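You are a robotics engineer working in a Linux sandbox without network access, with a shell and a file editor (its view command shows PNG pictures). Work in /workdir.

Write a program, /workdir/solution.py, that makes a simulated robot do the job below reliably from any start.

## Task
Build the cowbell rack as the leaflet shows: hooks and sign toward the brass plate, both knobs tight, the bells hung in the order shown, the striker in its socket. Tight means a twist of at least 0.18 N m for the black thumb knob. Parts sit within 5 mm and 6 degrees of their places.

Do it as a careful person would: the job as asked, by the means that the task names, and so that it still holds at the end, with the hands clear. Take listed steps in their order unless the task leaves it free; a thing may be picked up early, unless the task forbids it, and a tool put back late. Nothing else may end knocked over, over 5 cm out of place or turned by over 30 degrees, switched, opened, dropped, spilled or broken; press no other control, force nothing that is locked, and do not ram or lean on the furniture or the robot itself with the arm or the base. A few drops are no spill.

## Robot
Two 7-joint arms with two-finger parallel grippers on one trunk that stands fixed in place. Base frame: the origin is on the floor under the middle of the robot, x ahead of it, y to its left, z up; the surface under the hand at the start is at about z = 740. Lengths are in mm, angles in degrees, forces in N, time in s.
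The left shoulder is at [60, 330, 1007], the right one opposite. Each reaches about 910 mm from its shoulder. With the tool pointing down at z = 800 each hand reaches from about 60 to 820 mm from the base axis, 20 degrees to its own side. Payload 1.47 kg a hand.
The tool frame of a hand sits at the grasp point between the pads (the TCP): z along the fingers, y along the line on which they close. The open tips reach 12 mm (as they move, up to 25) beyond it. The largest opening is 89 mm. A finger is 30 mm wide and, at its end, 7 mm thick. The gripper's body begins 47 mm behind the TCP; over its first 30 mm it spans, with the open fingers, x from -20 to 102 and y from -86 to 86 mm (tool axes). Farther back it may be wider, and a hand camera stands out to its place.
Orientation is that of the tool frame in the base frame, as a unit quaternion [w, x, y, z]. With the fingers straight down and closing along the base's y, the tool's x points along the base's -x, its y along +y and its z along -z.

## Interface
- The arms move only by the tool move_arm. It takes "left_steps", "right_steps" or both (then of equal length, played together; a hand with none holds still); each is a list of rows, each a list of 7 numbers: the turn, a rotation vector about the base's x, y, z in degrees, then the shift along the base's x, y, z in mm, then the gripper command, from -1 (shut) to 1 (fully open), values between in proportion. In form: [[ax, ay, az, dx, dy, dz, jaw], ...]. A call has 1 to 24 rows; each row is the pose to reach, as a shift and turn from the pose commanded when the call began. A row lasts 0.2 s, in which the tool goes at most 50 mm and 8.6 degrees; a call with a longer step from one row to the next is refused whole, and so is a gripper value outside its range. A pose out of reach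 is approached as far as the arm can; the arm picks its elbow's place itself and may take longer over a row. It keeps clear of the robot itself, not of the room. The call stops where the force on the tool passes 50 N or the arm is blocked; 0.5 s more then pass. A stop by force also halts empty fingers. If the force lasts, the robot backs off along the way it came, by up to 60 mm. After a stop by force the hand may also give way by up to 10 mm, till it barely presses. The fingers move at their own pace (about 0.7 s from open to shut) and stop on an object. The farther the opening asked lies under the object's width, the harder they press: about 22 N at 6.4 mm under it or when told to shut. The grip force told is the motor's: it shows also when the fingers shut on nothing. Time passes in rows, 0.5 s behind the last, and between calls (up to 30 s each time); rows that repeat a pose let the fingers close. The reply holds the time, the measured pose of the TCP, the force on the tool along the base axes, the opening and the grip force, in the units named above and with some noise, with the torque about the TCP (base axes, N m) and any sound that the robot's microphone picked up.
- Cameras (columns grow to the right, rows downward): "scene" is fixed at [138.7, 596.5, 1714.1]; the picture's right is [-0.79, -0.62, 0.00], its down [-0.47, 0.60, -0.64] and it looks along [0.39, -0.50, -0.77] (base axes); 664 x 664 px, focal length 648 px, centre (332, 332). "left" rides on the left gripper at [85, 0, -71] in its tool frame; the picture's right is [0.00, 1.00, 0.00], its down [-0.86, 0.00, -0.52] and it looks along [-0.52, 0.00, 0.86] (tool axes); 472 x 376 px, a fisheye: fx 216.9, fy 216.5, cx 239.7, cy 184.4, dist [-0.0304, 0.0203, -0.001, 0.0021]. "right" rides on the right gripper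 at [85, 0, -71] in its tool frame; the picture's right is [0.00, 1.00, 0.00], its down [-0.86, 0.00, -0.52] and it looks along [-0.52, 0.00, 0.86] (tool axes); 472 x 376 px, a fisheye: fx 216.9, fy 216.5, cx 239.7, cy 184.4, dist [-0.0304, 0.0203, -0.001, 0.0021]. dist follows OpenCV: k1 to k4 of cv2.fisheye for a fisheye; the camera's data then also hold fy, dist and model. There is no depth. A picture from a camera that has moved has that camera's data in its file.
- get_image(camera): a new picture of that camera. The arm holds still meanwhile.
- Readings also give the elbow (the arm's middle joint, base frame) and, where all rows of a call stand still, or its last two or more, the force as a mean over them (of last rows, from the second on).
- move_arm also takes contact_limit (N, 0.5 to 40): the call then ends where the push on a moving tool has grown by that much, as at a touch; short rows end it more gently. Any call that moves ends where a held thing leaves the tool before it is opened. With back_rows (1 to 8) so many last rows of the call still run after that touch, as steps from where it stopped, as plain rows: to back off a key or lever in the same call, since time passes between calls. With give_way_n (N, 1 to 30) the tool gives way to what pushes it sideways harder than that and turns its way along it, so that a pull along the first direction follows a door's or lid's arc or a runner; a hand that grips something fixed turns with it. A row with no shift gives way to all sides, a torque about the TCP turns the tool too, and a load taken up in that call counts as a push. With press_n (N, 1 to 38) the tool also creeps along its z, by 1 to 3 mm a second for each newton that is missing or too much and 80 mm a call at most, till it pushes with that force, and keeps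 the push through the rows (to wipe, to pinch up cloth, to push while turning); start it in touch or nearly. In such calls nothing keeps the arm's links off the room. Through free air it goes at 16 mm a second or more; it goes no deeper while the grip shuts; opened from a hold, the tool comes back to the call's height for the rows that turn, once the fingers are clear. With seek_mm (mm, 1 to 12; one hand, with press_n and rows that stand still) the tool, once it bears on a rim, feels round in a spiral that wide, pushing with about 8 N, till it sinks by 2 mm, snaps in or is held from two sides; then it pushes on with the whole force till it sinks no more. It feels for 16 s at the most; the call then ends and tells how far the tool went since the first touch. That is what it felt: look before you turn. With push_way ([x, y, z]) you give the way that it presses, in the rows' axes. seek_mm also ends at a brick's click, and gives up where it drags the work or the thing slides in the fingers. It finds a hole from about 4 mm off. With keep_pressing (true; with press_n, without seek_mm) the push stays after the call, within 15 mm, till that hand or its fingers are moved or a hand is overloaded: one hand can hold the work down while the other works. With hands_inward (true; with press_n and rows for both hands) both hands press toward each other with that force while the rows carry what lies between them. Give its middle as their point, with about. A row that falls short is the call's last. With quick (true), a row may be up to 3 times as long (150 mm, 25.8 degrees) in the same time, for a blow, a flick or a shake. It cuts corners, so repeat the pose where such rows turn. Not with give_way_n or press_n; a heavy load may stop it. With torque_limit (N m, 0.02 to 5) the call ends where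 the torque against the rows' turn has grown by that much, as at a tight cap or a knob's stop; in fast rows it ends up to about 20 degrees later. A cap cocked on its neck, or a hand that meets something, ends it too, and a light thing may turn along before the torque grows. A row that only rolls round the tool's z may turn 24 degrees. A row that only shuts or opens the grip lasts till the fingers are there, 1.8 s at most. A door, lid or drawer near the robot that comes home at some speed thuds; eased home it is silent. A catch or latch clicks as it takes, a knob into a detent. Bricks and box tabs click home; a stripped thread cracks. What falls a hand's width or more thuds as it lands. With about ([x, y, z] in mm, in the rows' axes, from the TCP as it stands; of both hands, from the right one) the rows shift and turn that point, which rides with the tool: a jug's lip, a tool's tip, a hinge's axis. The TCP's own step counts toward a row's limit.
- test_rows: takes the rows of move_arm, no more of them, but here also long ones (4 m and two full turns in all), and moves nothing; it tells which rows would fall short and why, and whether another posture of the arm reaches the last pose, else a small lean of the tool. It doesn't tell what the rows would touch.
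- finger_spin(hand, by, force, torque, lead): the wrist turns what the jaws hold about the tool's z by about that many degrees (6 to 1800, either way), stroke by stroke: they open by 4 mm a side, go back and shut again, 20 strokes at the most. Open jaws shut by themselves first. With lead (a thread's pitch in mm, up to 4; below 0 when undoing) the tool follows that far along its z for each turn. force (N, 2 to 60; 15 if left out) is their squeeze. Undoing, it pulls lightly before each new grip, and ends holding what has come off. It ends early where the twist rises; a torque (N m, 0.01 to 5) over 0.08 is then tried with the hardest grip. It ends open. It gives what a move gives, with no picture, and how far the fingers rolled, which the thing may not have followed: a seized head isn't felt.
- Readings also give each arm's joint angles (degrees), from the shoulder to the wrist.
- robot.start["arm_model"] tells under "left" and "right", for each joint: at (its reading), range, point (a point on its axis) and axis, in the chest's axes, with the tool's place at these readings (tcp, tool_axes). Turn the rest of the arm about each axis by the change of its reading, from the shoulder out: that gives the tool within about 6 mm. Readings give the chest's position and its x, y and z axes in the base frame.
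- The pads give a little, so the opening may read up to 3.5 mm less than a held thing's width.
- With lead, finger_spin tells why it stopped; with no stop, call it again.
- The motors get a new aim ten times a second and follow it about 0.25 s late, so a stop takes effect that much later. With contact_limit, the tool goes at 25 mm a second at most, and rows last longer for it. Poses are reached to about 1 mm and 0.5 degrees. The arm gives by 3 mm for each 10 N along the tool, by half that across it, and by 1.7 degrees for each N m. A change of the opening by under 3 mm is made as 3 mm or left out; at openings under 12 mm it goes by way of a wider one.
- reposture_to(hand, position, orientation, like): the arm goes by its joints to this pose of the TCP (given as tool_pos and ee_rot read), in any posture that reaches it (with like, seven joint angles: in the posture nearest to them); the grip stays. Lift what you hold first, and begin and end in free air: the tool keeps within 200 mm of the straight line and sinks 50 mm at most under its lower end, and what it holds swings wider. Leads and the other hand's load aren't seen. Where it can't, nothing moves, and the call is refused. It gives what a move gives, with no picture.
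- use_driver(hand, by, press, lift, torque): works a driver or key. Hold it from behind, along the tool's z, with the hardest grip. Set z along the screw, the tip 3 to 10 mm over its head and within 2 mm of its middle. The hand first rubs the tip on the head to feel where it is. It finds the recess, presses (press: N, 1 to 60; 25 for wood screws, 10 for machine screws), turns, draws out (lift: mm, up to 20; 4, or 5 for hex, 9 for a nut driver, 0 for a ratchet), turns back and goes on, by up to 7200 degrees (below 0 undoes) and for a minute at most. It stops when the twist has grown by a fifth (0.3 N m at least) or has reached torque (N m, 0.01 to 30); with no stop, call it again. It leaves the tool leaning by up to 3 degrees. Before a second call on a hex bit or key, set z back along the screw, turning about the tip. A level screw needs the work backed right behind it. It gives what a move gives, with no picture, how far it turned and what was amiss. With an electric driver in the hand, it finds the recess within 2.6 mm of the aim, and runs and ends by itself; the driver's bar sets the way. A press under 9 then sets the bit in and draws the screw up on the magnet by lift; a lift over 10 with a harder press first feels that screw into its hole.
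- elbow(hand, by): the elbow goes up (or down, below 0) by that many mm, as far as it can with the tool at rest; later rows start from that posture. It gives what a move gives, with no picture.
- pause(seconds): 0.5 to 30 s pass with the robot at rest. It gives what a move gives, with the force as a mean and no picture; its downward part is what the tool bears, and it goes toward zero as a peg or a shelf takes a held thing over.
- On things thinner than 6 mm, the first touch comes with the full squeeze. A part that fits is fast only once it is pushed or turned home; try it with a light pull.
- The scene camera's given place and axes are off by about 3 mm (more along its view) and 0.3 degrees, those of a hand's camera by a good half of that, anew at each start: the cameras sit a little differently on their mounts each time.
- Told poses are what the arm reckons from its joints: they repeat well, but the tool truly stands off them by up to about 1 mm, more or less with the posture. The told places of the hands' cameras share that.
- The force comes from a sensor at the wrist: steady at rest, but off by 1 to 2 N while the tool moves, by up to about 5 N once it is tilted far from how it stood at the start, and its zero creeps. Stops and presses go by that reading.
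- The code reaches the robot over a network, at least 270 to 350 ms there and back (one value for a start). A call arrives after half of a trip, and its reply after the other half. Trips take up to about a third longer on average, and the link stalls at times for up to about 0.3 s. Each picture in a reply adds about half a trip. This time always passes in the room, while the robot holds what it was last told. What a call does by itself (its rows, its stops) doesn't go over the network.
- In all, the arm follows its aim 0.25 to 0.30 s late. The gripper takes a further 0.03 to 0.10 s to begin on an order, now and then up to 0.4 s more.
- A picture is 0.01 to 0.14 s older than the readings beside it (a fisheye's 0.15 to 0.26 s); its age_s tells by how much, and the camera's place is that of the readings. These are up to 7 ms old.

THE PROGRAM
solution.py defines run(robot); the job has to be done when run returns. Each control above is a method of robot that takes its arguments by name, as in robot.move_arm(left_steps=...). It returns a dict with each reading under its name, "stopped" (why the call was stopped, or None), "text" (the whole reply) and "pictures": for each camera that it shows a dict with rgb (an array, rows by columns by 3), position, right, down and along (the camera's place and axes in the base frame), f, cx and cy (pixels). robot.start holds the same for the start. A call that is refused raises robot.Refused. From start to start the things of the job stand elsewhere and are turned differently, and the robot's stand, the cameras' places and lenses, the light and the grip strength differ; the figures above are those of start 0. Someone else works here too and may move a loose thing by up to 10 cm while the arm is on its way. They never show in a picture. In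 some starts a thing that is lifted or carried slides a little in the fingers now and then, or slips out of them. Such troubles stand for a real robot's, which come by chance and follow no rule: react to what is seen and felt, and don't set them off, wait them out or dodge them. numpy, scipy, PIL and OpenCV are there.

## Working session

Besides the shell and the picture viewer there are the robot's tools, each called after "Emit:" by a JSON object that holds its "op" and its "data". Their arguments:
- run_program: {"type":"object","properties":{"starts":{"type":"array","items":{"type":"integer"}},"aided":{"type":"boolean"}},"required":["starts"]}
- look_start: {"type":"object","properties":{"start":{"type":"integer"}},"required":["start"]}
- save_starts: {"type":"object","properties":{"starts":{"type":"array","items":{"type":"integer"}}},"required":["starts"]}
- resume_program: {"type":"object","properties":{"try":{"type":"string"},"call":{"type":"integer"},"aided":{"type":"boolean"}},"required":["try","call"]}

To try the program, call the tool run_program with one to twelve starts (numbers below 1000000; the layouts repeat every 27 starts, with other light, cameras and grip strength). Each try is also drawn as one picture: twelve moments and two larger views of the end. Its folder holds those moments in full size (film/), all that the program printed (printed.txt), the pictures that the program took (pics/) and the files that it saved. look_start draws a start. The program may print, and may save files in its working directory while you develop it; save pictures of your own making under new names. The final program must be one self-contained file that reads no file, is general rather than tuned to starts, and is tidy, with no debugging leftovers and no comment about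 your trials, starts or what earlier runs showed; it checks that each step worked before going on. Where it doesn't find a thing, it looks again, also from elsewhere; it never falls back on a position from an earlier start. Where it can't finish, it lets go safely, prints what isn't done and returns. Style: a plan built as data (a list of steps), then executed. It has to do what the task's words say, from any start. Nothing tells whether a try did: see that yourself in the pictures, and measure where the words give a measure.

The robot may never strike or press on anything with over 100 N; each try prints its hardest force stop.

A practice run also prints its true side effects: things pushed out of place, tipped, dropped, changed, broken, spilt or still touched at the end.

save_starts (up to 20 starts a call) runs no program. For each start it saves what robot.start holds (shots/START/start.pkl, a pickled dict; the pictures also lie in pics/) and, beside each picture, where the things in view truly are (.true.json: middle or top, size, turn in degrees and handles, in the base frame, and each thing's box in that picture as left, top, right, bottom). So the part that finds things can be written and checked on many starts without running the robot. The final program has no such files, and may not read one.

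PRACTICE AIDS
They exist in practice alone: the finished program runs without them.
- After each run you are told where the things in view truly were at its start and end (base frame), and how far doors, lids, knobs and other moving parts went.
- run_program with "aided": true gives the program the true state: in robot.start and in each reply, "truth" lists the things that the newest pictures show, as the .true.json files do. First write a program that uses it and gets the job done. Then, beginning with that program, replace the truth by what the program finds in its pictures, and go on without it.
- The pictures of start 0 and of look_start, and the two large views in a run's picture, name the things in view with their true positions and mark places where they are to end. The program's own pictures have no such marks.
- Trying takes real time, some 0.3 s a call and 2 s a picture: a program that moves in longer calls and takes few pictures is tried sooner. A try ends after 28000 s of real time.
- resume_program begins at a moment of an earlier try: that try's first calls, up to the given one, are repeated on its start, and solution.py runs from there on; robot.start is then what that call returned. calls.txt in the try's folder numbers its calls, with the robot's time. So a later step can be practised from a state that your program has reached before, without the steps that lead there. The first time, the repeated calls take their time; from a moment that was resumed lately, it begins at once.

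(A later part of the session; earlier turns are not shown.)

```bash
cd /workdir && cat src/00_head.py src/10_geometry.py src/20_shapes.py src/30_robot.py
```

```text
"""Builds the cowbell rack.

Every part has a solid model. The hand cameras find the parts by colour and measure them by their edges; a planner
picks the hand, the grasp and the way; PLAN, near the end of the file, lists the steps. Lengths are in mm, angles
in degrees, and a pose is a 4 x 4 matrix.
"""
from contextlib import suppress
from dataclasses import dataclass, replace
from functools import cached_property, lru_cache
from itertools import product

import cv2
import numpy as np
from scipy.sparse.csgraph import dijkstra
from scipy.spatial import ConvexHull
from scipy.spatial.transform import Rotation

TABLE = 740.0
UP = np.array([0.0, 0.0, 1.0])
HANDS = ('left', 'right')
SIDE = {'left': 1, 'right': -1}


class Trouble(Exception):
    """A step went wrong; it may work when tried again."""
# ---------------------------------------------------------------------------------------------------- geometry

def turn(vector):
    """Rotation matrix of a rotation vector, or of many."""
    return Rotation.from_rotvec(np.array(vector, float), degrees=True).as_matrix()


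def turn_of(matrix):
    """Rotation vector of a rotation matrix or a pose, or of many."""
    return Rotation.from_matrix(matrix[..., :3, :3]).as_rotvec(degrees=True)


def pose(at=(0, 0, 0), axes=np.eye(3)):
    at = np.asarray(at, float)
    result = np.zeros(np.broadcast_shapes(at.shape[:-1], axes.shape[:-2]) + (4, 4))
    result[..., :3, :3], result[..., :3, 3], result[..., 3, 3] = axes, at, 1
    return result


def standing(x, y, z, yaw=0.0):
    return pose((x, y, z), turn((0, 0, yaw)))


def inverse(frame):
    return pose(-frame[:3, :3].T @ frame[:3, 3], frame[:3, :3].T)


def carry(frame, points):
    """Points given in a frame, in the frame's parent."""
    return np.asarray(points, float) @ frame[:3, :3].T + frame[:3, 3]


def shifted(frame, by):
    return pose(frame[..., :3, 3] + by, frame[..., :3, :3])


def length(vectors, axis=-1):
    return np.linalg.norm(vectors, axis=axis)


def unit(vectors):
    return np.asarray(vectors, float) / np.maximum(length(vectors), 1e-9)[..., None]


def dot(a, b):
    return np.sum(a * b, -1)


def angle_between(a, b):
    return np.degrees(np.arctan2(length(np.cross(a, b)), dot(a, b)))


def swing(a, b):
    """The least rotation that takes one direction to another, as a rotation vector."""
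    return unit(np.cross(a, b)) * angle_between(a, b)[..., None]


def bearing(vectors):
    return np.degrees(np.arctan2(vectors[..., 1], vectors[..., 0]))


def wrap(angle):
    return (angle + 180) % 360 - 180


def gap(a, b):
    """Distance and angle between two poses."""
    return length(a[:3, 3] - b[:3, 3]), length(turn_of(a[:3, :3] @ b[:3, :3].T))


def between(a, b, share):
    return pose(a[:3, 3] + share * (b - a)[:3, 3], turn(share * turn_of(b[:3, :3] @ a[:3, :3].T)) @ a[:3, :3])


def inside(bounds, points):
    """How far the points lie inside a rectangle, given by its least and its greatest x and y."""
    return np.minimum(points[..., :2] - bounds[0], bounds[1] - points[..., :2]).min(-1)
# ---------------------------------------------------------------------------------------------------- solid models

def ring(half_x, half_y, z, at=(0, 0), bevel=0.0):
    """A level rectangle, with cut corners if bevelled."""
    a, b = half_x, half_y
    corners = [(a, b - bevel), (a - bevel, b), (bevel - a, b), (-a, b - bevel)] if bevel else [(a, b), (-a, b)]
    corners += [(-x, -y) for x, y in corners]
    return np.array([(at[0] + x, at[1] + y, z) for x, y in corners], float)


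def circle(centre, radius, axis=UP, sides=16):
    axis = unit(axis)
    across = unit(np.cross((0, 1, 0) if abs(axis[2]) > 0.9 else UP, axis))
    angles = np.arange(sides)[:, None] * 2 * np.pi / sides
    return centre + radius * (np.cos(angles) * across + np.sin(angles) * np.cross(axis, across))


def box(colour, half_x, half_y, low, high, at=(0, 0)):
    return colour, ring(half_x, half_y, low, at), ring(half_x, half_y, high, at)


def rod(colour, a, b, radius, end_radius=None, sides=16):
    axis = np.subtract(b, a)
    return colour, circle(a, radius, axis, sides), circle(b, end_radius or radius, axis, sides)


def spindle(colour, *profile):
    """Solids turned about z, from (z, radius) pairs."""
    return [rod(colour, (0, 0, low), (0, 0, high), a, b, 20) for (low, a), (high, b) in zip(profile, profile[1:])]


class Shape:
    """Convex solids, each a colour and two rings that it is spanned between, and outlines drawn on their tops.

    The first solid is the main one; its middle is the core.
    """

    def __init__(self, solids, marks=(), front=None):
        self.solids, self.marks, self.front = solids, marks, front
        self.corners = np.vstack([np.vstack(rings) for _, *rings in solids])
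        self.middle = (self.corners.min(0) + self.corners.max(0)) / 2
        self.radius = length(self.corners - self.middle).max()
        self.core = np.vstack(solids[0][1:]).mean(0)
        self.faces = []
        for _, low, high in solids:
            next_low, next_high = np.roll(low, -1, 0), np.roll(high, -1, 0)
            normals = unit(np.vstack([np.cross(next_high - low, high - next_low),
                                      np.cross(low, next_low).sum(0), np.cross(high, next_high).sum(0)]))
            spots = np.vstack([(low + next_high) / 2, low[0], high[0]])
            normals *= np.sign(dot(normals, spots - (low + high).mean(0) / 2))[:, None]
            self.faces.append(np.c_[normals, dot(normals, spots)])
        self.planes = np.vstack(self.faces)
        self.first_plane = np.cumsum([0] + [len(faces) for faces in self.faces[:-1]])

    def distance(self, points):
        """About how far the points lie outside."""
        heights = points @ self.planes[:, :3].T - self.planes[:, 3]
        return np.maximum.reduceat(heights, self.first_plane, 1).min(1)

    def hides(self, eye, points, margin=0.0):
        """Which points the shape, grown by the margin, hides from the eye; all in its own frame."""
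        rays, hidden = points - eye, np.zeros(len(points), bool)
        nearest = np.clip(rays @ (self.middle - eye) / dot(rays, rays), 0, 1)[:, None] * rays + eye
        close = length(nearest - self.middle) < self.radius + 2 * abs(margin)
        rate = rays[close] @ self.planes[:, :3].T
        crossing = (self.planes[:, 3] + margin - self.planes[:, :3] @ eye) / np.where(rate == 0, 1e-12, rate)
        enter = np.maximum.reduceat(np.where(rate < 0, crossing, 0), self.first_plane, 1)
        leave = np.minimum.reduceat(np.where(rate >= 0, crossing, 1), self.first_plane, 1)
        hidden[close] = np.any(np.maximum(enter, 0) < np.minimum(leave, 1), 1)
        return hidden

    @cached_property
    def parts(self):
        """For each of its colours, the shape of the solids that show it."""
        return {colour: Shape([solid for solid in self.solids if colour in (solid[0], self.front)])
                for colour in {self.front, *(solid[0] for solid in self.solids)} - {None}}

    @cached_property
    def boxes(self):
        """The frames and half sizes of boxes round the solids."""
        frames, halves = [], []
        for (_, *rings), faces in zip(self.solids, self.faces):
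            z = faces[-1, :3]
            y = unit(np.cross(z, (1, 0, 0) if abs(z[0]) < 0.9 else UP))
            axes = np.c_[np.cross(y, z), y, z]
            corners = np.vstack(rings) @ axes
            frames.append(pose(axes @ (corners.max(0) + corners.min(0)) / 2, axes))
            halves.append(np.ptp(corners, axis=0) / 2)
        return np.array(frames), np.array(halves)

    @cached_property
    def edges(self):
        """Points along the edges: place, step to the next, the normals on both sides, and if it is a crease."""
        joined = {}
        for (_, low, high), faces in zip(self.solids, self.faces):
            normals = faces[:, :3]
            for i in range(len(low)):
                for a, b, other in ((low[i - 1], low[i], -2), (high[i - 1], high[i], -1), (low[i], high[i], i)):
                    key = tuple(np.round(a + b, 2))
                    joined[key] = a, b, normals[:-2][i - 1], joined[key][2] if key in joined else normals[other]
        lines = list(joined.values())
        creased = [a @ b < 0.68 for _, _, a, b in lines]
        for outline in self.marks:
            lines += [(a, b, UP, UP) for a, b in zip(outline, np.roll(outline, -1, 0))]
            creased += [True] * len(outline)
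        start, end, first, second = (np.array(column) for column in zip(*lines))
        counts = np.ceil(length(end - start) / np.clip(self.radius / 30, 2, 5)).astype(int)
        line = np.repeat(np.arange(len(lines)), counts)
        steps = ((end - start) / counts[:, None])[line]
        places = start[line] + steps * np.concatenate([np.arange(n) + 0.5 for n in counts])[:, None]
        return places, steps, first[line], second[line], np.array(creased)[line]

    @cached_property
    def skin(self):
        """Points spread over the surface, in no order: place, normal and the colour's layer."""
        random, samples = np.random.default_rng(0), []
        hulls = [ConvexHull(np.vstack(rings)) for _, *rings in self.solids]
        for (colour, *_), hull in zip(self.solids, hulls):
            a, b, c = triangles = hull.points[hull.simplices.T]
            areas = length(np.cross(b - a, c - a))
            count = int(10 + (200 + 2 * self.radius) * hull.area / sum(other.area for other in hulls)) if colour else 0
            chosen = np.searchsorted(np.cumsum(areas) / areas.sum(), (np.arange(count) + 0.5) / count)
            places = np.einsum('nk,knj->nj', random.dirichlet((2, 2, 2), count), triangles[:, chosen])
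            for place, normal in zip(places, hull.equations[chosen, :3]):
                samples.append((place, normal, self.front if self.front and normal[1] < -0.9 else colour))
        places, normals, colours = (np.array(column) for column in zip(*samples))
        outer = random.permutation(np.flatnonzero(self.distance(places + 0.3 * normals) > 0))
        return places[outer], normals[outer], np.array([LAYER[colour] for colour in colours[outer]])


@dataclass(eq=False)
class Pinch:
    """A place where a part can be held: its middle, the axis that the jaws close on, and the width there.

    The jaws come in wider than that by `play`.
    """
    centre: tuple
    axis: int
    width: float
    cost: float = 0.0
    taper: float = 0.0
    play: float = 18.0

    @property
    def opening(self):
        return round(self.width + self.play)

    def holds(self, width):
        """Whether shut jaws that stand this wide have the part."""
        return -5 - self.taper < width - self.width < 3


@dataclass(eq=False)
class Kind:
    """A kind of thing that looks the same `folds` times round its z.

    It stands upright or lies on a side named in `downs`.
    """
    shape: Shape
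    folds: int = 1
    downs: tuple = ()
    pinches: tuple = ()

    @cached_property
    def twins(self):
        return pose(axes=turn(np.outer(np.arange(self.folds), UP) * 360 / self.folds))

    @cached_property
    def rests(self):
        """Its poses on a level surface at z = 0, with its core over the origin; upright first."""
        rests = []
        for down in ((0, 0, -1), *self.downs):
            axes = turn((180, 0, 0) if down[2] == 1 else swing(unit(down), -UP))
            x, y, _ = axes @ self.shape.core
            rests.append(pose((-x, -y, -(self.shape.corners @ axes[2]).min()), axes))
        return rests

    def twin_near(self, frame, other):
        """Of the poses that look like this one, the one that is turned most like the other."""
        if self.folds == ROUND:
            return pose(frame[:3, 3], turn(swing(other[:3, 2], frame[:3, 2])) @ other[:3, :3])
        twins = frame @ self.twins
        return twins[np.argmax(np.einsum('nij,ij->n', twins[:, :3, :3], other[:3, :3]))]


PLATE, SOCKET_TOP, POST_HEIGHT, BEAM_HEIGHT, SLOT_TOP = 20.0, 50.0, 150.0, 18.0, 27.0
PLATE_BOUNDS = np.array([(-195, -62), (195, 62)])
POST_X, POST_Y = 168.0, 22.3
STRIKER_AT = (173.1, -43.8)
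HOOKS_X, HOOK_TIP_Y, HOOK_Z = (-111.0, -37.0, 37.0, 111.0), -54.5, 9.0
ROUND = 24


def base_kind():
    sockets = [(x, POST_Y) for x in (-POST_X, POST_X)]
    solids = [box('slate', 195, 62, 0, 19.2), box('yellow', 45, 8, 19.2, 20.4, (0, -52)),
              rod('black', (*STRIKER_AT, 19.2), (*STRIKER_AT, 48), 11)]
    solids += [box('black', 15.3, 15.3, 19.2, SOCKET_TOP, at) for at in sockets]
    return Kind(Shape(solids, [ring(13.1, 13.1, SOCKET_TOP, at) for at in sockets] + [circle((*STRIKER_AT, 48), 8.2)]))


def beam_kind():
    solids = [box('wood', 190, 14, 0, BEAM_HEIGHT), box('wood', 76.1, 12, BEAM_HEIGHT, SLOT_TOP)]
    for x in HOOKS_X:
        solids += [rod('yellow', (x, -14, HOOK_Z), (x, -23.2, HOOK_Z), 5, sides=10),
                   rod('yellow', (x, -23.2, HOOK_Z), (x, HOOK_TIP_Y, HOOK_Z), 2.5, sides=10),
                   rod('yellow', (x, HOOK_TIP_Y, HOOK_Z), (x, HOOK_TIP_Y, 16), 2.5, sides=10)]
    marks = [ring(71.2, 7.5, SLOT_TOP)] + [circle((x, 0, BEAM_HEIGHT), 3.7, sides=10) for x in (-POST_X, POST_X)]
    return Kind(Shape(solids, marks), 1, ((0, 1, 0), (0, 0, 1)), (Pinch((0, 0, 10), 1, 28),))


def bell_kind(colour, mouth, shoulder, top):
    """A cowbell, from the half sizes of its mouth and its shoulder and the height of its loop."""
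    body = top - 27.5
    solids = [(colour, ring(*mouth, 0, bevel=5.1), ring(*shoulder, body, bevel=4.1))]
    for side in (-1, 1):
        roof = [np.array([(x, -5, z), (x, 5, z), (x, 5, z - 2.2), (x, -5, z - 2.2)])
                for x, z in ((side * 13.3, top - 7.8), (0, top))]
        solids += [box(colour, 1.1, 5, body, top - 8.8, (side * 12.2, 0)), (colour, *roof)]
    slopes = np.subtract(mouth, shoulder) / body
    pinches = [Pinch((0, 0, top - 15), 0, 26.6)]
    pinches += [Pinch((0, 0, body - 16), axis, 2 * mouth[axis], 80, 2 * slopes[axis] * body) for axis in (0, 1)]
    return Kind(Shape(solids), 2, ((0, 1, slopes[1]), (1, 0, slopes[0])), pinches)


def leaflet_kind():
    slope = pose((0, -96, 8), turn((-30, 0, 0)))
    board = ('paper', *(carry(slope, ring(210, 1.5, z, (0, 1.5))) for z in (0, 297)))
    return Kind(Shape([board, box('paper', 210, 96, 0, 3)]))


POST = Kind(Shape([box('wood', 11, 11, 0, POST_HEIGHT), rod(None, (0, 0, POST_HEIGHT), (0, 0, 177), 3, sides=10)]),
            4, ((1, 0, 0),), (Pinch((0, 0, 128), 1, 22), Pinch((0, 0, 95), 1, 22, 20)))
KNOB = Kind(Shape(spindle('black', (0, 14), (16, 14), (22, 7.8))), ROUND, ((1, 0, 0), (0, 0, 1)),
            (Pinch((0, 0, 9), 1, 28), Pinch((0, 0, 11), 2, 22, 90), *(Pinch((0, 0, z), 1, 28, 90) for z in (6, 14.5))))
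KINDS = {
    'leaflet': leaflet_kind(),
    'base': base_kind(),
    'holder': Kind(Shape([box('wood', 90, 30, 0, 12), rod('wood', (0, 0, 12), (0, 0, 38), 10),
                          *(box('wood', 16.8, 16.8, 12, 38, (x, 0)) for x in (-60, 60))]), 2),
    'beam': beam_kind(),
    'first post': POST,
    'second post': POST,
    'striker': Kind(Shape([rod('wood', (0, 0, 0), (0, 0, 86), 6, sides=12),
                           *spindle('red', (86, 7), (87.5, 10.5), (91, 12), (101, 12), (104.5, 10.5), (106, 7))]),
                    ROUND, ((1, 0, -0.066),), (Pinch((0, 0, 96), 1, 24), Pinch((0, 0, 62), 1, 12, 40))),
    'sign': Kind(Shape([box('wood', 70, 6, 0, 50)], front='white'), 1, ((1, 0, 0), (-1, 0, 0), (0, 1, 0), (0, -1, 0)),
                 (Pinch((0, 0, 34), 1, 12), *(Pinch((x, 0, 34), 1, 12, 30) for x in (-30, 30)),
                  *(Pinch((x, 0, 25), 2, 50, 40) for x in (-30, 30)))),
    'red bell': bell_kind('red', (31, 21.2), (22.6, 14), 83),
    'yellow bell': bell_kind('yellow', (27.7, 19), (20.2, 12.5), 76.6),
    'green bell': bell_kind('green', (24.3, 16.5), (17.6, 10.8), 70.8),
    'white bell': bell_kind('white', (21.5, 14.7), (16, 9.8), 65.7),
    'first knob': KNOB,
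    'second knob': KNOB,
}
# ---------------------------------------------------------------------------------------------------- robot model

UPPER_ARM, FOREARM, FOREARM_BEND, WRIST_BACK, WRIST_OFFSET = 297.7, 351.2, 12.75, 247.0, 76.0
STRETCH, MOST_ROLL, MOST_LEAN, FULL_OPENING = 636.0, 150.0, 61.0, 88.9
CAMERA = pose((85, 0, -70.5), np.array([[0, -0.856, -0.517], [1, 0, 0], [0, -0.517, 0.856]]))


def shoulder(hand):
    return np.array([60.0, 330.0 * SIDE[hand], 1007.0])


def fingertip(opening):
    """How far the fingers reach beyond the TCP."""
    return 25 - 13 * (opening / FULL_OPENING) ** 2


def tool_axes(yaw, lean=(0, 0, 0)):
    """The fingers down and the camera's side toward the yaw, then leaned by a level rotation vector."""
    return turn(lean) @ turn(np.multiply.outer(yaw, UP)) @ np.diag([1.0, -1.0, -1.0])


def stance_of(hand, tool):
    """A pose of the tool as x, y, z, yaw and lean; the yaw counts on from where the wrist is untwisted."""
    lean = swing(-UP, tool[:3, 2])
    wound = bearing(tool[:3, 3] - shoulder(hand)) + Postures(hand, tool[None]).roll[0]
    return np.r_[tool[:3, 3], wound + wrap(bearing(turn(-lean) @ tool[:3, 0]) - wound), lean[:2]]


def tools_at(stances):
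    return pose(stances[..., :3], tool_axes(stances[..., 3], stances[..., [4, 5, 5]] * (1, 1, 0)))


def backed(tools, by):
    """Poses of the tool, drawn back along the fingers."""
    return shifted(tools, -tools[..., :3, 2] * np.asarray(by)[..., None])


@lru_cache(maxsize=None)
def gripper(opening, shut=None):
    """The hand's shape in the tool's frame; with `shut`, all that its fingers sweep in closing to that width."""
    inner, outer, tip = (shut or opening) / 2, opening / 2, fingertip(shut or opening)
    spans = [((-24, 28), (-52, 52), (-78, -45)), ((-39, 39), (-52, 52), (-180, -78)),
             ((-59, -39), (-18, 18), (-124, -76)), ((70, 110), (-17, 17), (-102, -60)), ((39, 70), (-8, 8), (-128, -92))]
    for side in (-1, 1):
        spans += [((-15.5, 15.5), (side * inner, side * (outer + 12)), (tip - 40, tip)),
                  ((-15, 15), (side * inner, side * (outer + 30)), (tip - 54, tip - 40)),
                  ((-15, 15), (side * inner, side * min(87, outer + 52)), (-82, tip - 54))]
    return Shape([box('black', np.ptp(x) / 2, np.ptp(y) / 2, *z, (np.mean(x), np.mean(y))) for x, y, z in spans])


@lru_cache(maxsize=None)
def fingers(opening):
    """The fingers' shape as their own camera sees them."""
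    solids, inner, tip = [], opening / 2, fingertip(opening)
    for side in (-1, 1):
        solids += [box('black', 15, 5.5, tip - 42, tip, (0, side * (inner + 5))),
                   ('black', ring(15, 11, tip - 34, (0, side * (inner + 11))),
                    ring(16, 32, tip - 64, (0, side * (inner + 28))))]
    return Shape(solids)


class Postures:
    """How an arm stands, with its elbow up, at many poses of its tool."""

    def __init__(self, hand, tools):
        self.tools, x, z = tools, tools[:, :3, 0], tools[:, :3, 2]
        back = tools[:, :3, 3] - WRIST_BACK * z - shoulder(hand)
        forearm = unit(unit(back * (1, 1, 0)) - 0.2 * UP)
        for _ in range(4):
            self.outward = unit(forearm - dot(forearm, z)[:, None] * z)
            wrist = back - WRIST_OFFSET * self.outward
            span, level = length(wrist), unit(wrist * (1, 1, 0))
            bend = np.arccos(np.clip((span ** 2 + FOREARM ** 2 - UPPER_ARM ** 2) / (2 * span * FOREARM), -1, 1))
            slope = (np.arcsin(wrist[:, 2] / span) - bend)[:, None]
            forearm = level * np.cos(slope - np.radians(FOREARM_BEND)) + UP * np.sin(slope - np.radians(FOREARM_BEND))
        self.wrist, self.along = wrist + shoulder(hand), level * np.cos(slope) + UP * np.sin(slope)
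        self.roll = np.degrees(np.arctan2(dot(np.cross(x, self.outward), z), dot(x, self.outward)))
        self.span, self.lean, self.pitch = span, angle_between(z, -UP), angle_between(forearm, z)
        self.nearness = length(wrist[:, :2])

    def slack(self):
        """How far each posture is inside the arm's limits, in mm or degrees; below zero outside."""
        return np.min([STRETCH - self.span, self.nearness - 130, self.tools[:, 0, 3] - 240,
                       MOST_ROLL - abs(self.roll), self.pitch - 14, MOST_LEAN - self.lean], 0)

    def strain(self):
        """What the postures cost: an upright tool and an arm that is neither stretched nor twisted are best."""
        return (self.lean + 0.015 * self.lean ** 2 + 0.1 * abs(self.roll)
                + 0.7 * (self.span - 590).clip(0) + 4 * (30 - self.pitch).clip(0))

    def boxes(self, shape, held=None):
        """The boxes of the wrist, the forearm, the hand's shape and a held thing's boxes, in the base frame."""
        z, across = self.tools[:, :3, 2], unit(np.cross(UP, self.along))
        wrist = pose(self.wrist + 38 * self.outward + 12 * z,
                     np.stack([self.outward, np.cross(z, self.outward), z], -1))
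        forearm = pose(self.wrist - self.along * 160, np.stack([self.along, across, np.cross(self.along, across)], -1))
        frames, halves = (np.concatenate(both) for both in zip(shape.boxes, held)) if held else shape.boxes
        return (np.concatenate([wrist[:, None], forearm[:, None], self.tools[:, None] @ frames], 1),
                np.vstack([(80, 62, 56), (200, 70, 50), halves]))


def clearance(moving, fixed, enough=25.0):
    """For each of many sets of boxes, about how far it is from the fixed boxes; `enough` at most."""
    (frames, halves), (others, other_halves) = moving, fixed
    if len(frames) > 300:
        return np.concatenate([clearance((part, halves), fixed, enough) for part in np.array_split(frames, 2)])
    centres = frames[:, :, :3, 3].reshape(-1, 3)
    reach = np.tile(length(halves), len(frames)) + enough
    result = np.full(len(frames), float(enough))
    pairs = [np.flatnonzero(np.all(abs((centres - other[:3, 3]) @ other[:3, :3]) - half < reach[:, None], 1))
             for other, half in zip(others, other_halves)]
    i, j = np.concatenate(pairs), np.repeat(np.arange(len(others)), [len(p) for p in pairs])
    a, b, first, second = halves[i % len(halves)], other_halves[j], frames.reshape(-1, 4, 4)[i, :3], others[j, :3]
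    axes = first[:, :, :3].transpose(0, 2, 1) @ second[:, :, :3]
    apart = np.einsum('nij,ni->nj', first[:, :, :3], second[:, :, 3] - first[:, :, 3])
    spread = abs(axes)
    room = np.maximum((abs(apart) - a - np.einsum('nij,nj->ni', spread, b)).max(1),
                      (abs(np.einsum('nij,ni->nj', axes, apart)) - b - np.einsum('nij,ni->nj', spread, a)).max(1))
    i, a, b, axes, apart, spread, room = (values[room < enough] for values in (i, a, b, axes, apart, spread, room))
    p, q = [1, 2, 0], [2, 0, 1]
    crossed = (abs(apart[:, q, None] * axes[:, p] - apart[:, p, None] * axes[:, q])
               - a[:, p, None] * spread[:, q] - a[:, q, None] * spread[:, p]
               - b[:, None, p] * spread[:, :, q] - b[:, None, q] * spread[:, :, p])
    sines = np.sqrt(np.maximum(1 - axes ** 2, 1e-9))
    crossed = np.where(sines > 0.05, crossed / sines, -np.inf).max((1, 2), initial=-np.inf)
    np.minimum.at(result, i // len(halves), np.maximum(room, crossed))
    return result


def boxes_of(placed):
    """The boxes of several (shape, pose) pairs."""
    return (np.concatenate([frame @ shape.boxes[0] for shape, frame in placed]),
            np.concatenate([shape.boxes[1] for shape, _ in placed]))
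```

```bash
cd /workdir && cat src/40_vision.py src/45_search.py
```

```text
# ---------------------------------------------------------------------------------------------------- vision

# Colours against the table's: the means and spreads of log(red / green), log(blue / green) and log(brightness).
COLOURS = {
    'table': [((0, 0, 0), (0.05, 0.045, 0.14)), ((0.04, -0.05, -0.25), (0.06, 0.06, 0.3))],
    'slate': [((0.15, 0.21, -0.13), (0.05, 0.05, 0.13)), ((0.17, 0.17, -0.3), (0.09, 0.08, 0.33))],
    'black': [((0.09, 0.1, -1.4), (0.12, 0.12, 0.45)), ((0.14, 0.1, -0.75), (0.1, 0.09, 0.22))],
    'white': [((0.13, 0.11, 0.5), (0.06, 0.055, 0.17)), ((0.23, 0.03, 0.27), (0.055, 0.06, 0.2))],
    'wood': [((0.56, -0.6, -0.66), (0.09, 0.17, 0.38)), ((0.45, -0.36, -0.2), (0.07, 0.09, 0.27)),
             ((0.36, -0.16, 0.12), (0.06, 0.09, 0.36))],
    'yellow': [((0.5, -2, -0.6), (0.1, 0.4, 0.25)), ((0.4, -0.95, -0.05), (0.08, 0.35, 0.27)),
               ((0.3, -0.36, 0.4), (0.07, 0.14, 0.2))],
    'red': [((2, -0.3, -1.3), (0.35, 0.25, 0.3)), ((1.1, 0, -0.45), (0.35, 0.16, 0.4))],
    'green': [((-1.35, -0.54, -1.1), (0.42, 0.16, 0.33)), ((-0.5, -0.22, -0.3), (0.22, 0.14, 0.4))],
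}
LAYER = {colour: layer for layer, colour in enumerate([*COLOURS, 'paper'])}
ALIKE = np.float32([[1 if seen == sought or (seen, sought) == ('white', 'paper')
                     else 0.95 if sought == 'paper' and seen != 'table'
                     else 0.6 * ({seen, sought} in ({'slate', 'black'}, {'wood', 'yellow'}))
                     for sought in LAYER] for seen in COLOURS])
CONTRAST = np.array([[0.33, 0.34, 0.33], [0.8, -0.8, 0], [0.35, 0.35, -0.7]], np.float32)

# How far a fit may shift (mm) and turn (degrees) a thing, along and about the axes of its anchor.
RESTING = (5, 5, 0.03, 0.03, 0.03, 5)
LEVEL = (2, 2, 0.03, 0.03, 0.03, 0.6)
SEATED = (1, 1, 1, 1, 1, 2)
LOOSE = (5, 5, 5, 8, 8, 8)
PINCHED = (4, 0.15, 4, 0.25, 6, 0.25)
VIEW_SLACK = (0.6, 0.6, 0.6, 0.1, 0.1, 0.1)


def twist(values):
    return pose(values[..., :3], turn(values[..., 3:6]))


@dataclass(eq=False)
class Guess:
    """Where a thing is thought to be, and how far off that may be; the anchor is level at its middle if not given.

    The riders are things that move with it, as (name, pose in its frame).
    """
    name: str
    frame: np.ndarray
    freedom: tuple = RESTING
    anchor: np.ndarray = None
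    riders: tuple = ()

    def __post_init__(self):
        self.shape = KINDS[self.name].shape
        if self.anchor is None:
            self.anchor = pose(carry(self.frame, self.shape.middle))

    def moved(self, values):
        return self.anchor @ twist(values) @ inverse(self.anchor) @ self.frame

    def placed(self, frame):
        """The poses of the thing and its riders, if it is at this one."""
        return {self.name: frame, **{name: frame @ seat for name, seat in self.riders}}


class Mount:
    """How a camera truly sits against its told place, and how well that is known."""

    def __init__(self):
        self.error, self.table_colour = np.zeros(6), np.array([-0.25, -0.15, 4.8])
        self.forget()

    def forget(self):
        self.information = np.diag(1 / np.array([2, 2, 2, 0.25, 0.25, 0.25]) ** 2)


class View:
    """A hand camera's picture. `screens` are the robot's own parts in it, as (shape, pose, margin)."""

    def __init__(self, picture, mount, screens):
        self.lens, self.mount, self.screens, self.slack = picture, mount, screens, np.zeros(6)
        left, _, right = np.linalg.svd(np.array([picture[key] for key in ('right', 'down', 'along')], float).T)
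        self.told = pose(picture['position'], left @ right)
        rgb = np.asarray(picture['rgb'], np.float32)
        self.image = cv2.GaussianBlur(rgb @ CONTRAST.T, (0, 0), 0.6)
        rows, columns = np.indices(rgb.shape[:2])
        x, y = (columns + 0.5 - picture['cx']) / picture['f'], (rows + 0.5 - picture['cy']) / picture['fy']
        angles = np.interp(np.hypot(x, y), self.spread(np.linspace(0, 1.5, 80)), np.linspace(0, 1.5, 80))
        self.rays = np.dstack([unit(np.dstack([x, y])) * np.sin(angles)[..., None], np.cos(angles)])[1::3, 1::3]
        self.valid = (np.hypot(x, y) < 1.05) & (rows > 2) & (y < 0.555)
        self.clear = self.valid & ~self.covered(screens)
        self.colours = self.classify(np.log(cv2.GaussianBlur(rgb, (0, 0), 0.8) + 10))

    @property
    def frame(self):
        """The camera's pose, with the slack that the latest fit has found."""
        return self.told @ twist(self.mount.error + self.slack)

    def spread(self, angles):
        return angles * np.polyval([*self.lens['dist'][::-1], 1], angles ** 2)

    def project(self, points, frame):
        local = (points - frame[:3, 3]) @ frame[:3, :3]
        aside = np.maximum(np.hypot(local[..., 0], local[..., 1]), 1e-9)
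        scale = self.spread(np.minimum(np.arctan2(aside, local[..., 2]), 1.5)) / aside
        focus, centre = (self.lens['f'], self.lens['fy']), (self.lens['cx'] - 0.5, self.lens['cy'] - 0.5)
        return local[..., :2] * scale[..., None] * focus + centre

    @staticmethod
    def pick(image, pixels, *layers):
        """The image's values at the pixels."""
        column, row = np.moveaxis(np.rint(pixels).astype(int), -1, 0)
        return image[(row.clip(0, image.shape[0] - 1), column.clip(0, image.shape[1] - 1), *layers)]

    def covered(self, screens):
        """Which pixels show one of the shapes."""
        frame = self.frame
        return self.enlarged(hidden(frame[:3, 3], carry(frame, 3000 * self.rays.reshape(-1, 3)), screens))

    def enlarged(self, values):
        """Values for the rays, which go through every third pixel, as values for all pixels."""
        image = values.reshape(self.rays.shape[:2]).repeat(3, 0).repeat(3, 1)
        return np.pad(image, (0, 2), 'edge')[:self.valid.shape[0], :self.valid.shape[1]]

    def table_spots(self):
        """Where the rays meet the table's plane."""
        rays, eye = self.rays @ self.frame[:3, :3].T, self.frame[:3, 3]
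        return eye + rays * (eye[2] - TABLE) / np.maximum(-rays[..., 2:], 1e-3)

    def classify(self, logs):
        """At each pixel, how likely each colour is."""
        tones = np.dstack([logs[..., 0] - logs[..., 1], logs[..., 2] - logs[..., 1], logs.mean(2)])
        spots, samples = self.table_spots(), tones[1::3, 1::3]
        bare = (self.clear[1::3, 1::3] & (abs(spots[..., 0] - 700) < 400) & (abs(spots[..., 1]) < 700)
                & np.all(abs(samples - self.mount.table_colour) < (0.2, 0.3, 1.2), 2) & (samples[..., 0] < -0.08))
        if bare.sum() > 400:
            self.mount.table_colour = np.median(samples[bare], 0)
        tones = (tones - self.mount.table_colour).astype(np.float32)
        likely = np.dstack([sum(np.exp(-0.5 * np.sum(((tones - mean) / spread) ** 2, 2)) / np.prod(spread)
                                for mean, spread in np.float32(blobs)) for blobs in COLOURS.values()])
        return np.float16(likely @ ALIKE / (likely.sum(2, keepdims=True) + 0.3))

    def evidence(self, things, table):
        """At each pixel, how much speaks for or against a thing of each colour, besides the known things.

        A last layer tells how much the pixel has a say.
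        """
        colours, unexplained = np.float32(self.colours), np.ones(self.clear.shape, np.float32)
        for colour, layer in LAYER.items():
            parts = [(KINDS[name].shape.parts.get(colour), frame, 20 if colour == 'paper' else 3)
                     for name, frame in things.items()]
            unexplained -= colours[..., layer] * self.covered([part for part in parts if part[0]])
        telling = self.enlarged(np.where(inside(table, self.table_spots()) > 0, 1, 0.25))
        gains = colours * np.float32(1 + telling[..., None]) - 1 - colours[..., [LAYER['table']]]
        return np.float16(np.dstack([gains, np.ones(self.clear.shape)]) * (unexplained.clip(0) * self.clear)[..., None])

    def shows(self, points, frame, screens):
        """The pixels of the points, and which of them can be seen."""
        pixels = self.project(points, frame)
        seen = self.pick(self.valid, pixels)
        seen[seen] = ~hidden(frame[:3, 3], points[seen], [*self.screens, *screens])
        return pixels, seen

    def edges(self, shape, place, frame, screens, reach):
        """A shape's edge points that show, and the picture's edges near them.

        Gives the points, how a point's shift moves it across its edge in the picture, the offsets and strengths
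        of the picture's edges, and each point's weight. The unit is a pixel, or more for a thing that is close.
        """
        points, steps, first, second, creased = shape.edges
        rays = carry(inverse(place), frame[:3, 3]) - points
        first, second = dot(rays, first) > 0, dot(rays, second) > 0
        index = np.flatnonzero((first != second) | (creased & first & second))
        pixels, seen = self.shows(carry(place, points[index]), frame, [(shape, place, -0.15), *screens])
        points, steps, pixels = carry(place, points[index[seen]]), steps[index[seen]], pixels[seen]
        if len(points) < 8:
            return None
        slopes = np.stack([self.project(points + 0.1 * axis, frame) - pixels for axis in np.eye(3)], 2) * 10
        zoom = np.clip(self.lens['f'] / length(points - frame[:3, 3]) / 1.5, 1, 2)[:, None]
        slopes /= zoom[..., None]
        along = np.einsum('nij,nj->ni', slopes, steps @ place[:3, :3].T)
        across = unit(along)[:, ::-1] * (1, -1)
        offsets = np.arange(-reach - 1.5, reach + 1.6, 0.5)
        lines = pixels[:, None] + offsets[:, None] * (zoom * across)[:, None]
        profile = sum(cv2.remap(self.image, np.float32(lines + side * unit(along)[:, None]), None, cv2.INTER_CUBIC,
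                                borderMode=cv2.BORDER_REPLICATE) for side in (-1.3, 0, 1.3)) / 3
        change = length(profile[:, 4:] - profile[:, :-4])
        before, here, after = change[:, :-2], change[:, 1:-1], change[:, 2:]
        peak = (here > before) & (here >= after)
        offsets = offsets[3:-3] + peak * 0.25 * (before - after) / np.minimum(before - 2 * here + after, -1e-6)
        contrast = (here / np.sqrt(np.maximum(profile[:, 3:-3, 0] + 30, 20)) / 1.6) ** 3
        strength = peak * contrast / (contrast + 1)
        best = np.argsort(-strength, 1)[:, :4]
        return (points, np.einsum('ni,nij->nj', across, slopes), np.take_along_axis(offsets, best, 1),
                np.take_along_axis(strength, best, 1), np.minimum(length(along) / 3, 1.5))


def hidden(eye, points, screens):
    result = np.zeros(len(points), bool)
    for shape, frame, margin in screens:
        back = inverse(frame)
        result |= shape.hides(carry(back, eye), carry(back, points), margin)
    return result


def screens_of(things):
    return [(KINDS[name].shape, frame, -0.1) for name, frame in things.items()]


def without(things, *names):
    return {name: frame for name, frame in things.items() if name not in names}


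def fit(views, guesses, things, calibrate=False, reach=6):
    """The poses at which the guessed things' edges best meet those in the views; the other things may hide them."""
    mounts = list(dict.fromkeys(view.mount for view in views))
    first_mount = 6 * len(guesses)
    first_view = first_mount + 6 * len(mounts)
    freedom = np.concatenate([guess.freedom for guess in guesses] + [np.full(6 * len(mounts), 1e-3)]
                             + [VIEW_SLACK] * len(views))
    prior, values = np.diag(1 / freedom ** 2), np.zeros(len(freedom))
    slots = {mount: first_mount + 6 * i + np.arange(6) for i, mount in enumerate(mounts)}
    for mount in mounts if calibrate else ():
        prior[np.ix_(slots[mount], slots[mount])] = mount.information

    def rates(points, slopes, frame):
        local = slopes @ frame[:3, :3]
        return np.c_[local, np.radians(np.cross(carry(inverse(frame), points), local))]

    for span, wide, narrow in ((reach, reach / 2, 1.8), (4, 1.5, 1), (3, 1, 0.7), (2, 0.6, 0.5))[2 * (reach < 4):]:
        placed = [(i, *thing) for i, guess in enumerate(guesses)
                  for thing in guess.placed(guess.moved(values[6 * i:])).items()]
        now, blocks = {**things, **{name: place for _, name, place in placed}}, []
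        for (v, view), (i, name, place) in product(enumerate(views), placed):
            own = first_view + 6 * v + np.arange(6)
            frame = view.told @ twist(view.mount.error + values[slots[view.mount]] + values[own])
            found = view.edges(KINDS[name].shape, place, frame, screens_of(without(now, name)), span)
            if found:
                points, slopes, *rest = found
                camera = -rates(points, slopes, frame)
                blocks.append((np.r_[6 * i + np.arange(6), slots[view.mount], own],
                               np.c_[rates(points, slopes, guesses[i].anchor), camera, camera], *rest))
        step = np.zeros(len(values))
        for scatter in np.linspace(wide, narrow, 5):
            information, pull = prior.copy(), -prior @ values
            for columns, rate, offsets, strength, weight in blocks:
                belief = strength * np.exp(-0.5 * ((offsets - (rate @ step[columns])[:, None]) / scatter) ** 2)
                belief *= weight[:, None] / (belief.sum(1, keepdims=True) + 0.25) / (4 * scatter ** 2)
                information[np.ix_(columns, columns)] += (rate.T * belief.sum(1)) @ rate
                pull[columns] += rate.T @ dot(belief, offsets)
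            step = np.linalg.solve(information, pull)
        values += step
    for view, slack in zip(views, values[first_view:].reshape(-1, 6)):
        view.slack = slack
    for mount in mounts if calibrate else ():
        mount.error = mount.error + values[slots[mount]]
        mount.information = np.linalg.inv(np.linalg.inv(information)[np.ix_(slots[mount], slots[mount])])
    return [guess.moved(values[6 * i:]) for i, guess in enumerate(guesses)]
SURE, LIKELY = 0.59, 0.45
RANDOM = np.vstack([np.zeros(6), np.random.default_rng(0).normal(size=(1500, 6))])


def agreement(views, name, frame, things):
    """How well the views bear out a thing at this pose, from 0 to 1."""
    shape, screens = KINDS[name].shape, screens_of(without(things, name))
    places, normals, layers = shape.skin
    colour, edge, shown = np.zeros(2), np.zeros(2), 0.0
    for view in views:
        eye = view.frame
        facing = dot(unit(carry(inverse(frame), eye[:3, 3]) - places), normals).clip(0)
        pixels, seen = view.shows(carry(frame, places), eye, [(shape, frame, -0.15), *screens])
        nearness = min(1.0, 300 / length(eye[:3, 3] - carry(frame, shape.middle))) ** 2
        colour += nearness * np.array([facing * seen @ view.pick(view.colours, pixels, layers), facing @ seen])
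        shown += nearness * (facing @ seen) / facing.sum()
        found = view.edges(shape, frame, eye, screens, 2)
        if found:
            offsets, strength, weight = found[2:]
            edge += weight @ (strength * np.exp(-offsets ** 2)).max(1), weight.sum()
    return np.sqrt(colour[0] / (colour[1] + 2) * edge[0] / (edge[1] + 2)) * min(shown / 0.1, 1)


def ranked(views, evidence, shape, frames, count=None):
    """Poses of a shape, those first that the colours in the views speak for most at so many of its points."""
    places, normals, layers = (values[:count] for values in shape.skin)
    scores, says = np.zeros(len(frames)), np.full(len(frames), 0.6 * len(places))
    for batch in np.array_split(np.arange(len(frames)), len(frames) * len(places) // 50000 + 1):
        axes = frames[batch, :3, :3].transpose(0, 2, 1)
        points, outward = places @ axes + frames[batch, None, :3, 3], normals @ axes
        for view, gains in zip(views, evidence):
            facing = 0.2 + np.einsum('npi,npi->np', unit(view.frame[:3, 3] - points), outward).clip(0)
            pixels = view.project(points, view.frame)
            scores[batch] += dot(facing, view.pick(gains, pixels, layers))
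            says[batch] += dot(facing, view.pick(gains, pixels, -1))
    return frames[np.argsort(-scores / says)]


def likeliest(views, evidence, shape, frames):
    """Of many poses of a shape, the three best that are not alike."""
    for count, keep in ((12, len(frames) // 20 + 1000), (60, 300), (None, 100)):
        frames = ranked(views, evidence, shape, frames, count)[:keep]
    chosen, corners = [], np.c_[shape.corners, np.ones(len(shape.corners))]
    while len(frames) and len(chosen) < 3:
        chosen.append(frames[0])
        frames = frames[length((frames - frames[0]) @ corners.T, 1).max(1) > 8 + shape.radius / 10]
    return chosen


def best_fit(views, guesses, things, reach=5):
    """Of several guesses at one thing, the fitted pose that agrees best with the views, and how well it does."""
    found = []
    for guess in guesses:
        frame = fit(views, [guess], things, reach=reach + (reach > 3) * guess.shape.radius // 40)[0]
        found.append((frame, agreement(views, guess.name, frame, {**things, **guess.placed(frame)})))
    return best_of(*found)


def best_of(*found):
    return max(found, key=lambda option: option[1])


def track(views, guess, things, table):
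    """Measures a thing that is at or near its guessed pose; only clear evidence moves it far from there."""
    others = without(things, *guess.placed(guess.frame))
    still, drawn = best_fit(views, [guess], others, 3), best_fit(views, [guess], others)
    frame, score = drawn if drawn[1] > still[1] + 0.03 else still
    if score < SURE + 0.15:
        near = guess.moved(RANDOM * [2 * free * (free > 1) for free in guess.freedom])
        frames = likeliest(views, [view.evidence(others, table) for view in views], guess.shape, near)
        moved = best_fit(views, [replace(guess, frame=frame) for frame in frames], others)
        frame, score = moved if moved[1] > max(score + 0.08, SURE - 0.05) else (frame, score)
    return KINDS[guess.name].twin_near(frame, guess.frame), score


def sunk(name, frame, things):
    """The share of a thing at this pose that would be inside the others."""
    places, normals, _ = KINDS[name].shape.skin
    points = carry(frame, places - 2 * normals)
    return sum(np.mean(KINDS[other].shape.distance(carry(inverse(at), points)) < -1) for other, at in things.items())


def resting_guesses(views, evidence, name, rest, cells, spacing):
    """The likeliest poses of a thing that rests on one side over one of the cells."""
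    kind, shape = KINDS[name], KINDS[name].shape
    yaws = np.arange(0, 360 / kind.folds if rest is kind.rests[0] else 360, 115 * spacing / shape.radius)
    if name == 'leaflet':
        yaws = yaws[abs(yaws - 270) < 45]
    else:
        points = cells + carry(rest, shape.core)
        picked = [view.pick(gains, view.project(points, view.frame)) for view, gains in zip(views, evidence)]
        gains = sum(values[:, np.unique(shape.skin[2])].max(1) for values in picked) / (1 + sum(picked)[:, -1])
        cells = cells[np.argsort(-gains)[:np.clip(np.sum(gains > 0.1), 20, 900)]]
    frames = likeliest(views, evidence, shape, pose(cells[:, None], turn(np.outer(yaws, UP))).reshape(-1, 4, 4) @ rest)
    if name != 'leaflet':
        core = pose(carry(frames[0], shape.core))
        frames.append(core @ standing(0, 0, 0, 180) @ inverse(core) @ frames[0])
    guesses = [Guess(name, frame) for frame in frames]
    for spread in (1, 0.5):
        nudges = RANDOM[:80] * spread * spacing * np.array([1, 1, 0, 0, 0, 60 / shape.radius])
        guesses = [Guess(name, ranked(views, evidence, shape, guess.moved(nudges))[0]) for guess in guesses]
    return guesses


def leaning_guesses(views, evidence, name, frame):
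    """The likeliest poses of a thing that leans on something, somewhere near this pose."""
    shape = KINDS[name].shape
    for spread in (3, 2, 1, 0.5):
        near = Guess(name, frame).moved(RANDOM * LOOSE * spread)
        lowest = (near[:, 2] @ np.c_[shape.corners, np.ones(len(shape.corners))].T).min(1)
        frames = likeliest(views, evidence, shape, shifted(near, (TABLE - lowest).clip(0)[:, None] * UP))
        frame = frames[0]
    return [Guess(name, frame, LOOSE) for frame in frames]


def search(views, name, others, table, care):
    """Looks for a thing all over the table and the base, on one side after another, and then in other places.

    Without care, the first clear find will do; with a care of 2, it also looks for the thing leaning.
    """
    kind, evidence, best, tried = KINDS[name], [view.evidence(others, table) for view in views], (None, -1.0), []
    spacing = np.clip(kind.shape.radius / 16, 4, 7 if kind.pinches else 12)
    cells = grid(table, spacing)
    if 'base' in others:
        cells[:, 2] += PLATE * (inside(PLATE_BOUNDS, carry(inverse(others['base']), cells)) > 0)
    if 'leaflet' in others:
        cells = cells[inside(((-215, -100), (215, 300)), carry(inverse(others['leaflet']), cells)) < 0]
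    for _ in range(3):
        for rest in kind.rests:
            guesses = resting_guesses(views, evidence, name, rest, cells, spacing)
            guesses = [guess for guess in guesses if sunk(name, guess.frame, others) < 0.2] or guesses[:1]
            frame, score = found = best_fit(views, guesses, others)
            frame, score = best_of(found, best_fit(views, [Guess(name, frame)], others))
            score *= np.clip(1.5 - 5 * sunk(name, frame, others), 0.1, 1)
            best = (frame, score) if score > best[1] + 0.02 else best
            tried.append(frame)
            if score > SURE + 0.1 and not care:
                return best
        if best[1] > SURE + 0.04:
            return best
        for frame in tried:
            cells = cells[length((cells - carry(frame, kind.shape.core))[:, :2]) > 30 + kind.shape.radius / 3]
    for frame in tried[:len(kind.rests)] if care > 1 and kind.pinches else ():
        frame, score = best_fit(views, leaning_guesses(views, evidence, name, frame), others)
        best = (frame, score) if score > best[1] + 0.06 and sunk(name, frame, others) < 0.1 else best
    return best


def grid(bounds, spacing):
    """Points in a rectangle at the table's height."""
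    x, y = np.meshgrid(*(np.arange(low, high, spacing) for low, high in np.transpose(bounds)))
    return np.c_[x.ravel(), y.ravel(), np.full(x.size, TABLE)]


def table_bounds(views):
    """The least and the greatest x and y at which the views show the table."""
    cells = grid(((240, -900), (1200, 900)), 5)
    found, sought = np.zeros((2, len(cells)))
    for view in views:
        pixels = view.project(cells, view.frame)
        seen = view.pick(view.clear, pixels) & (length(cells - view.frame[:3, 3]) < 750)
        found, sought = found + seen * view.pick(view.colours, pixels, LAYER['table']), sought + seen
    bare = cells[found > 0.6 * sought, :2]
    if len(bare) < 5000:
        raise Trouble('the table is not in sight')
    return np.percentile(bare, (0.5, 99.5), 0) + [[-3], [3]]
```

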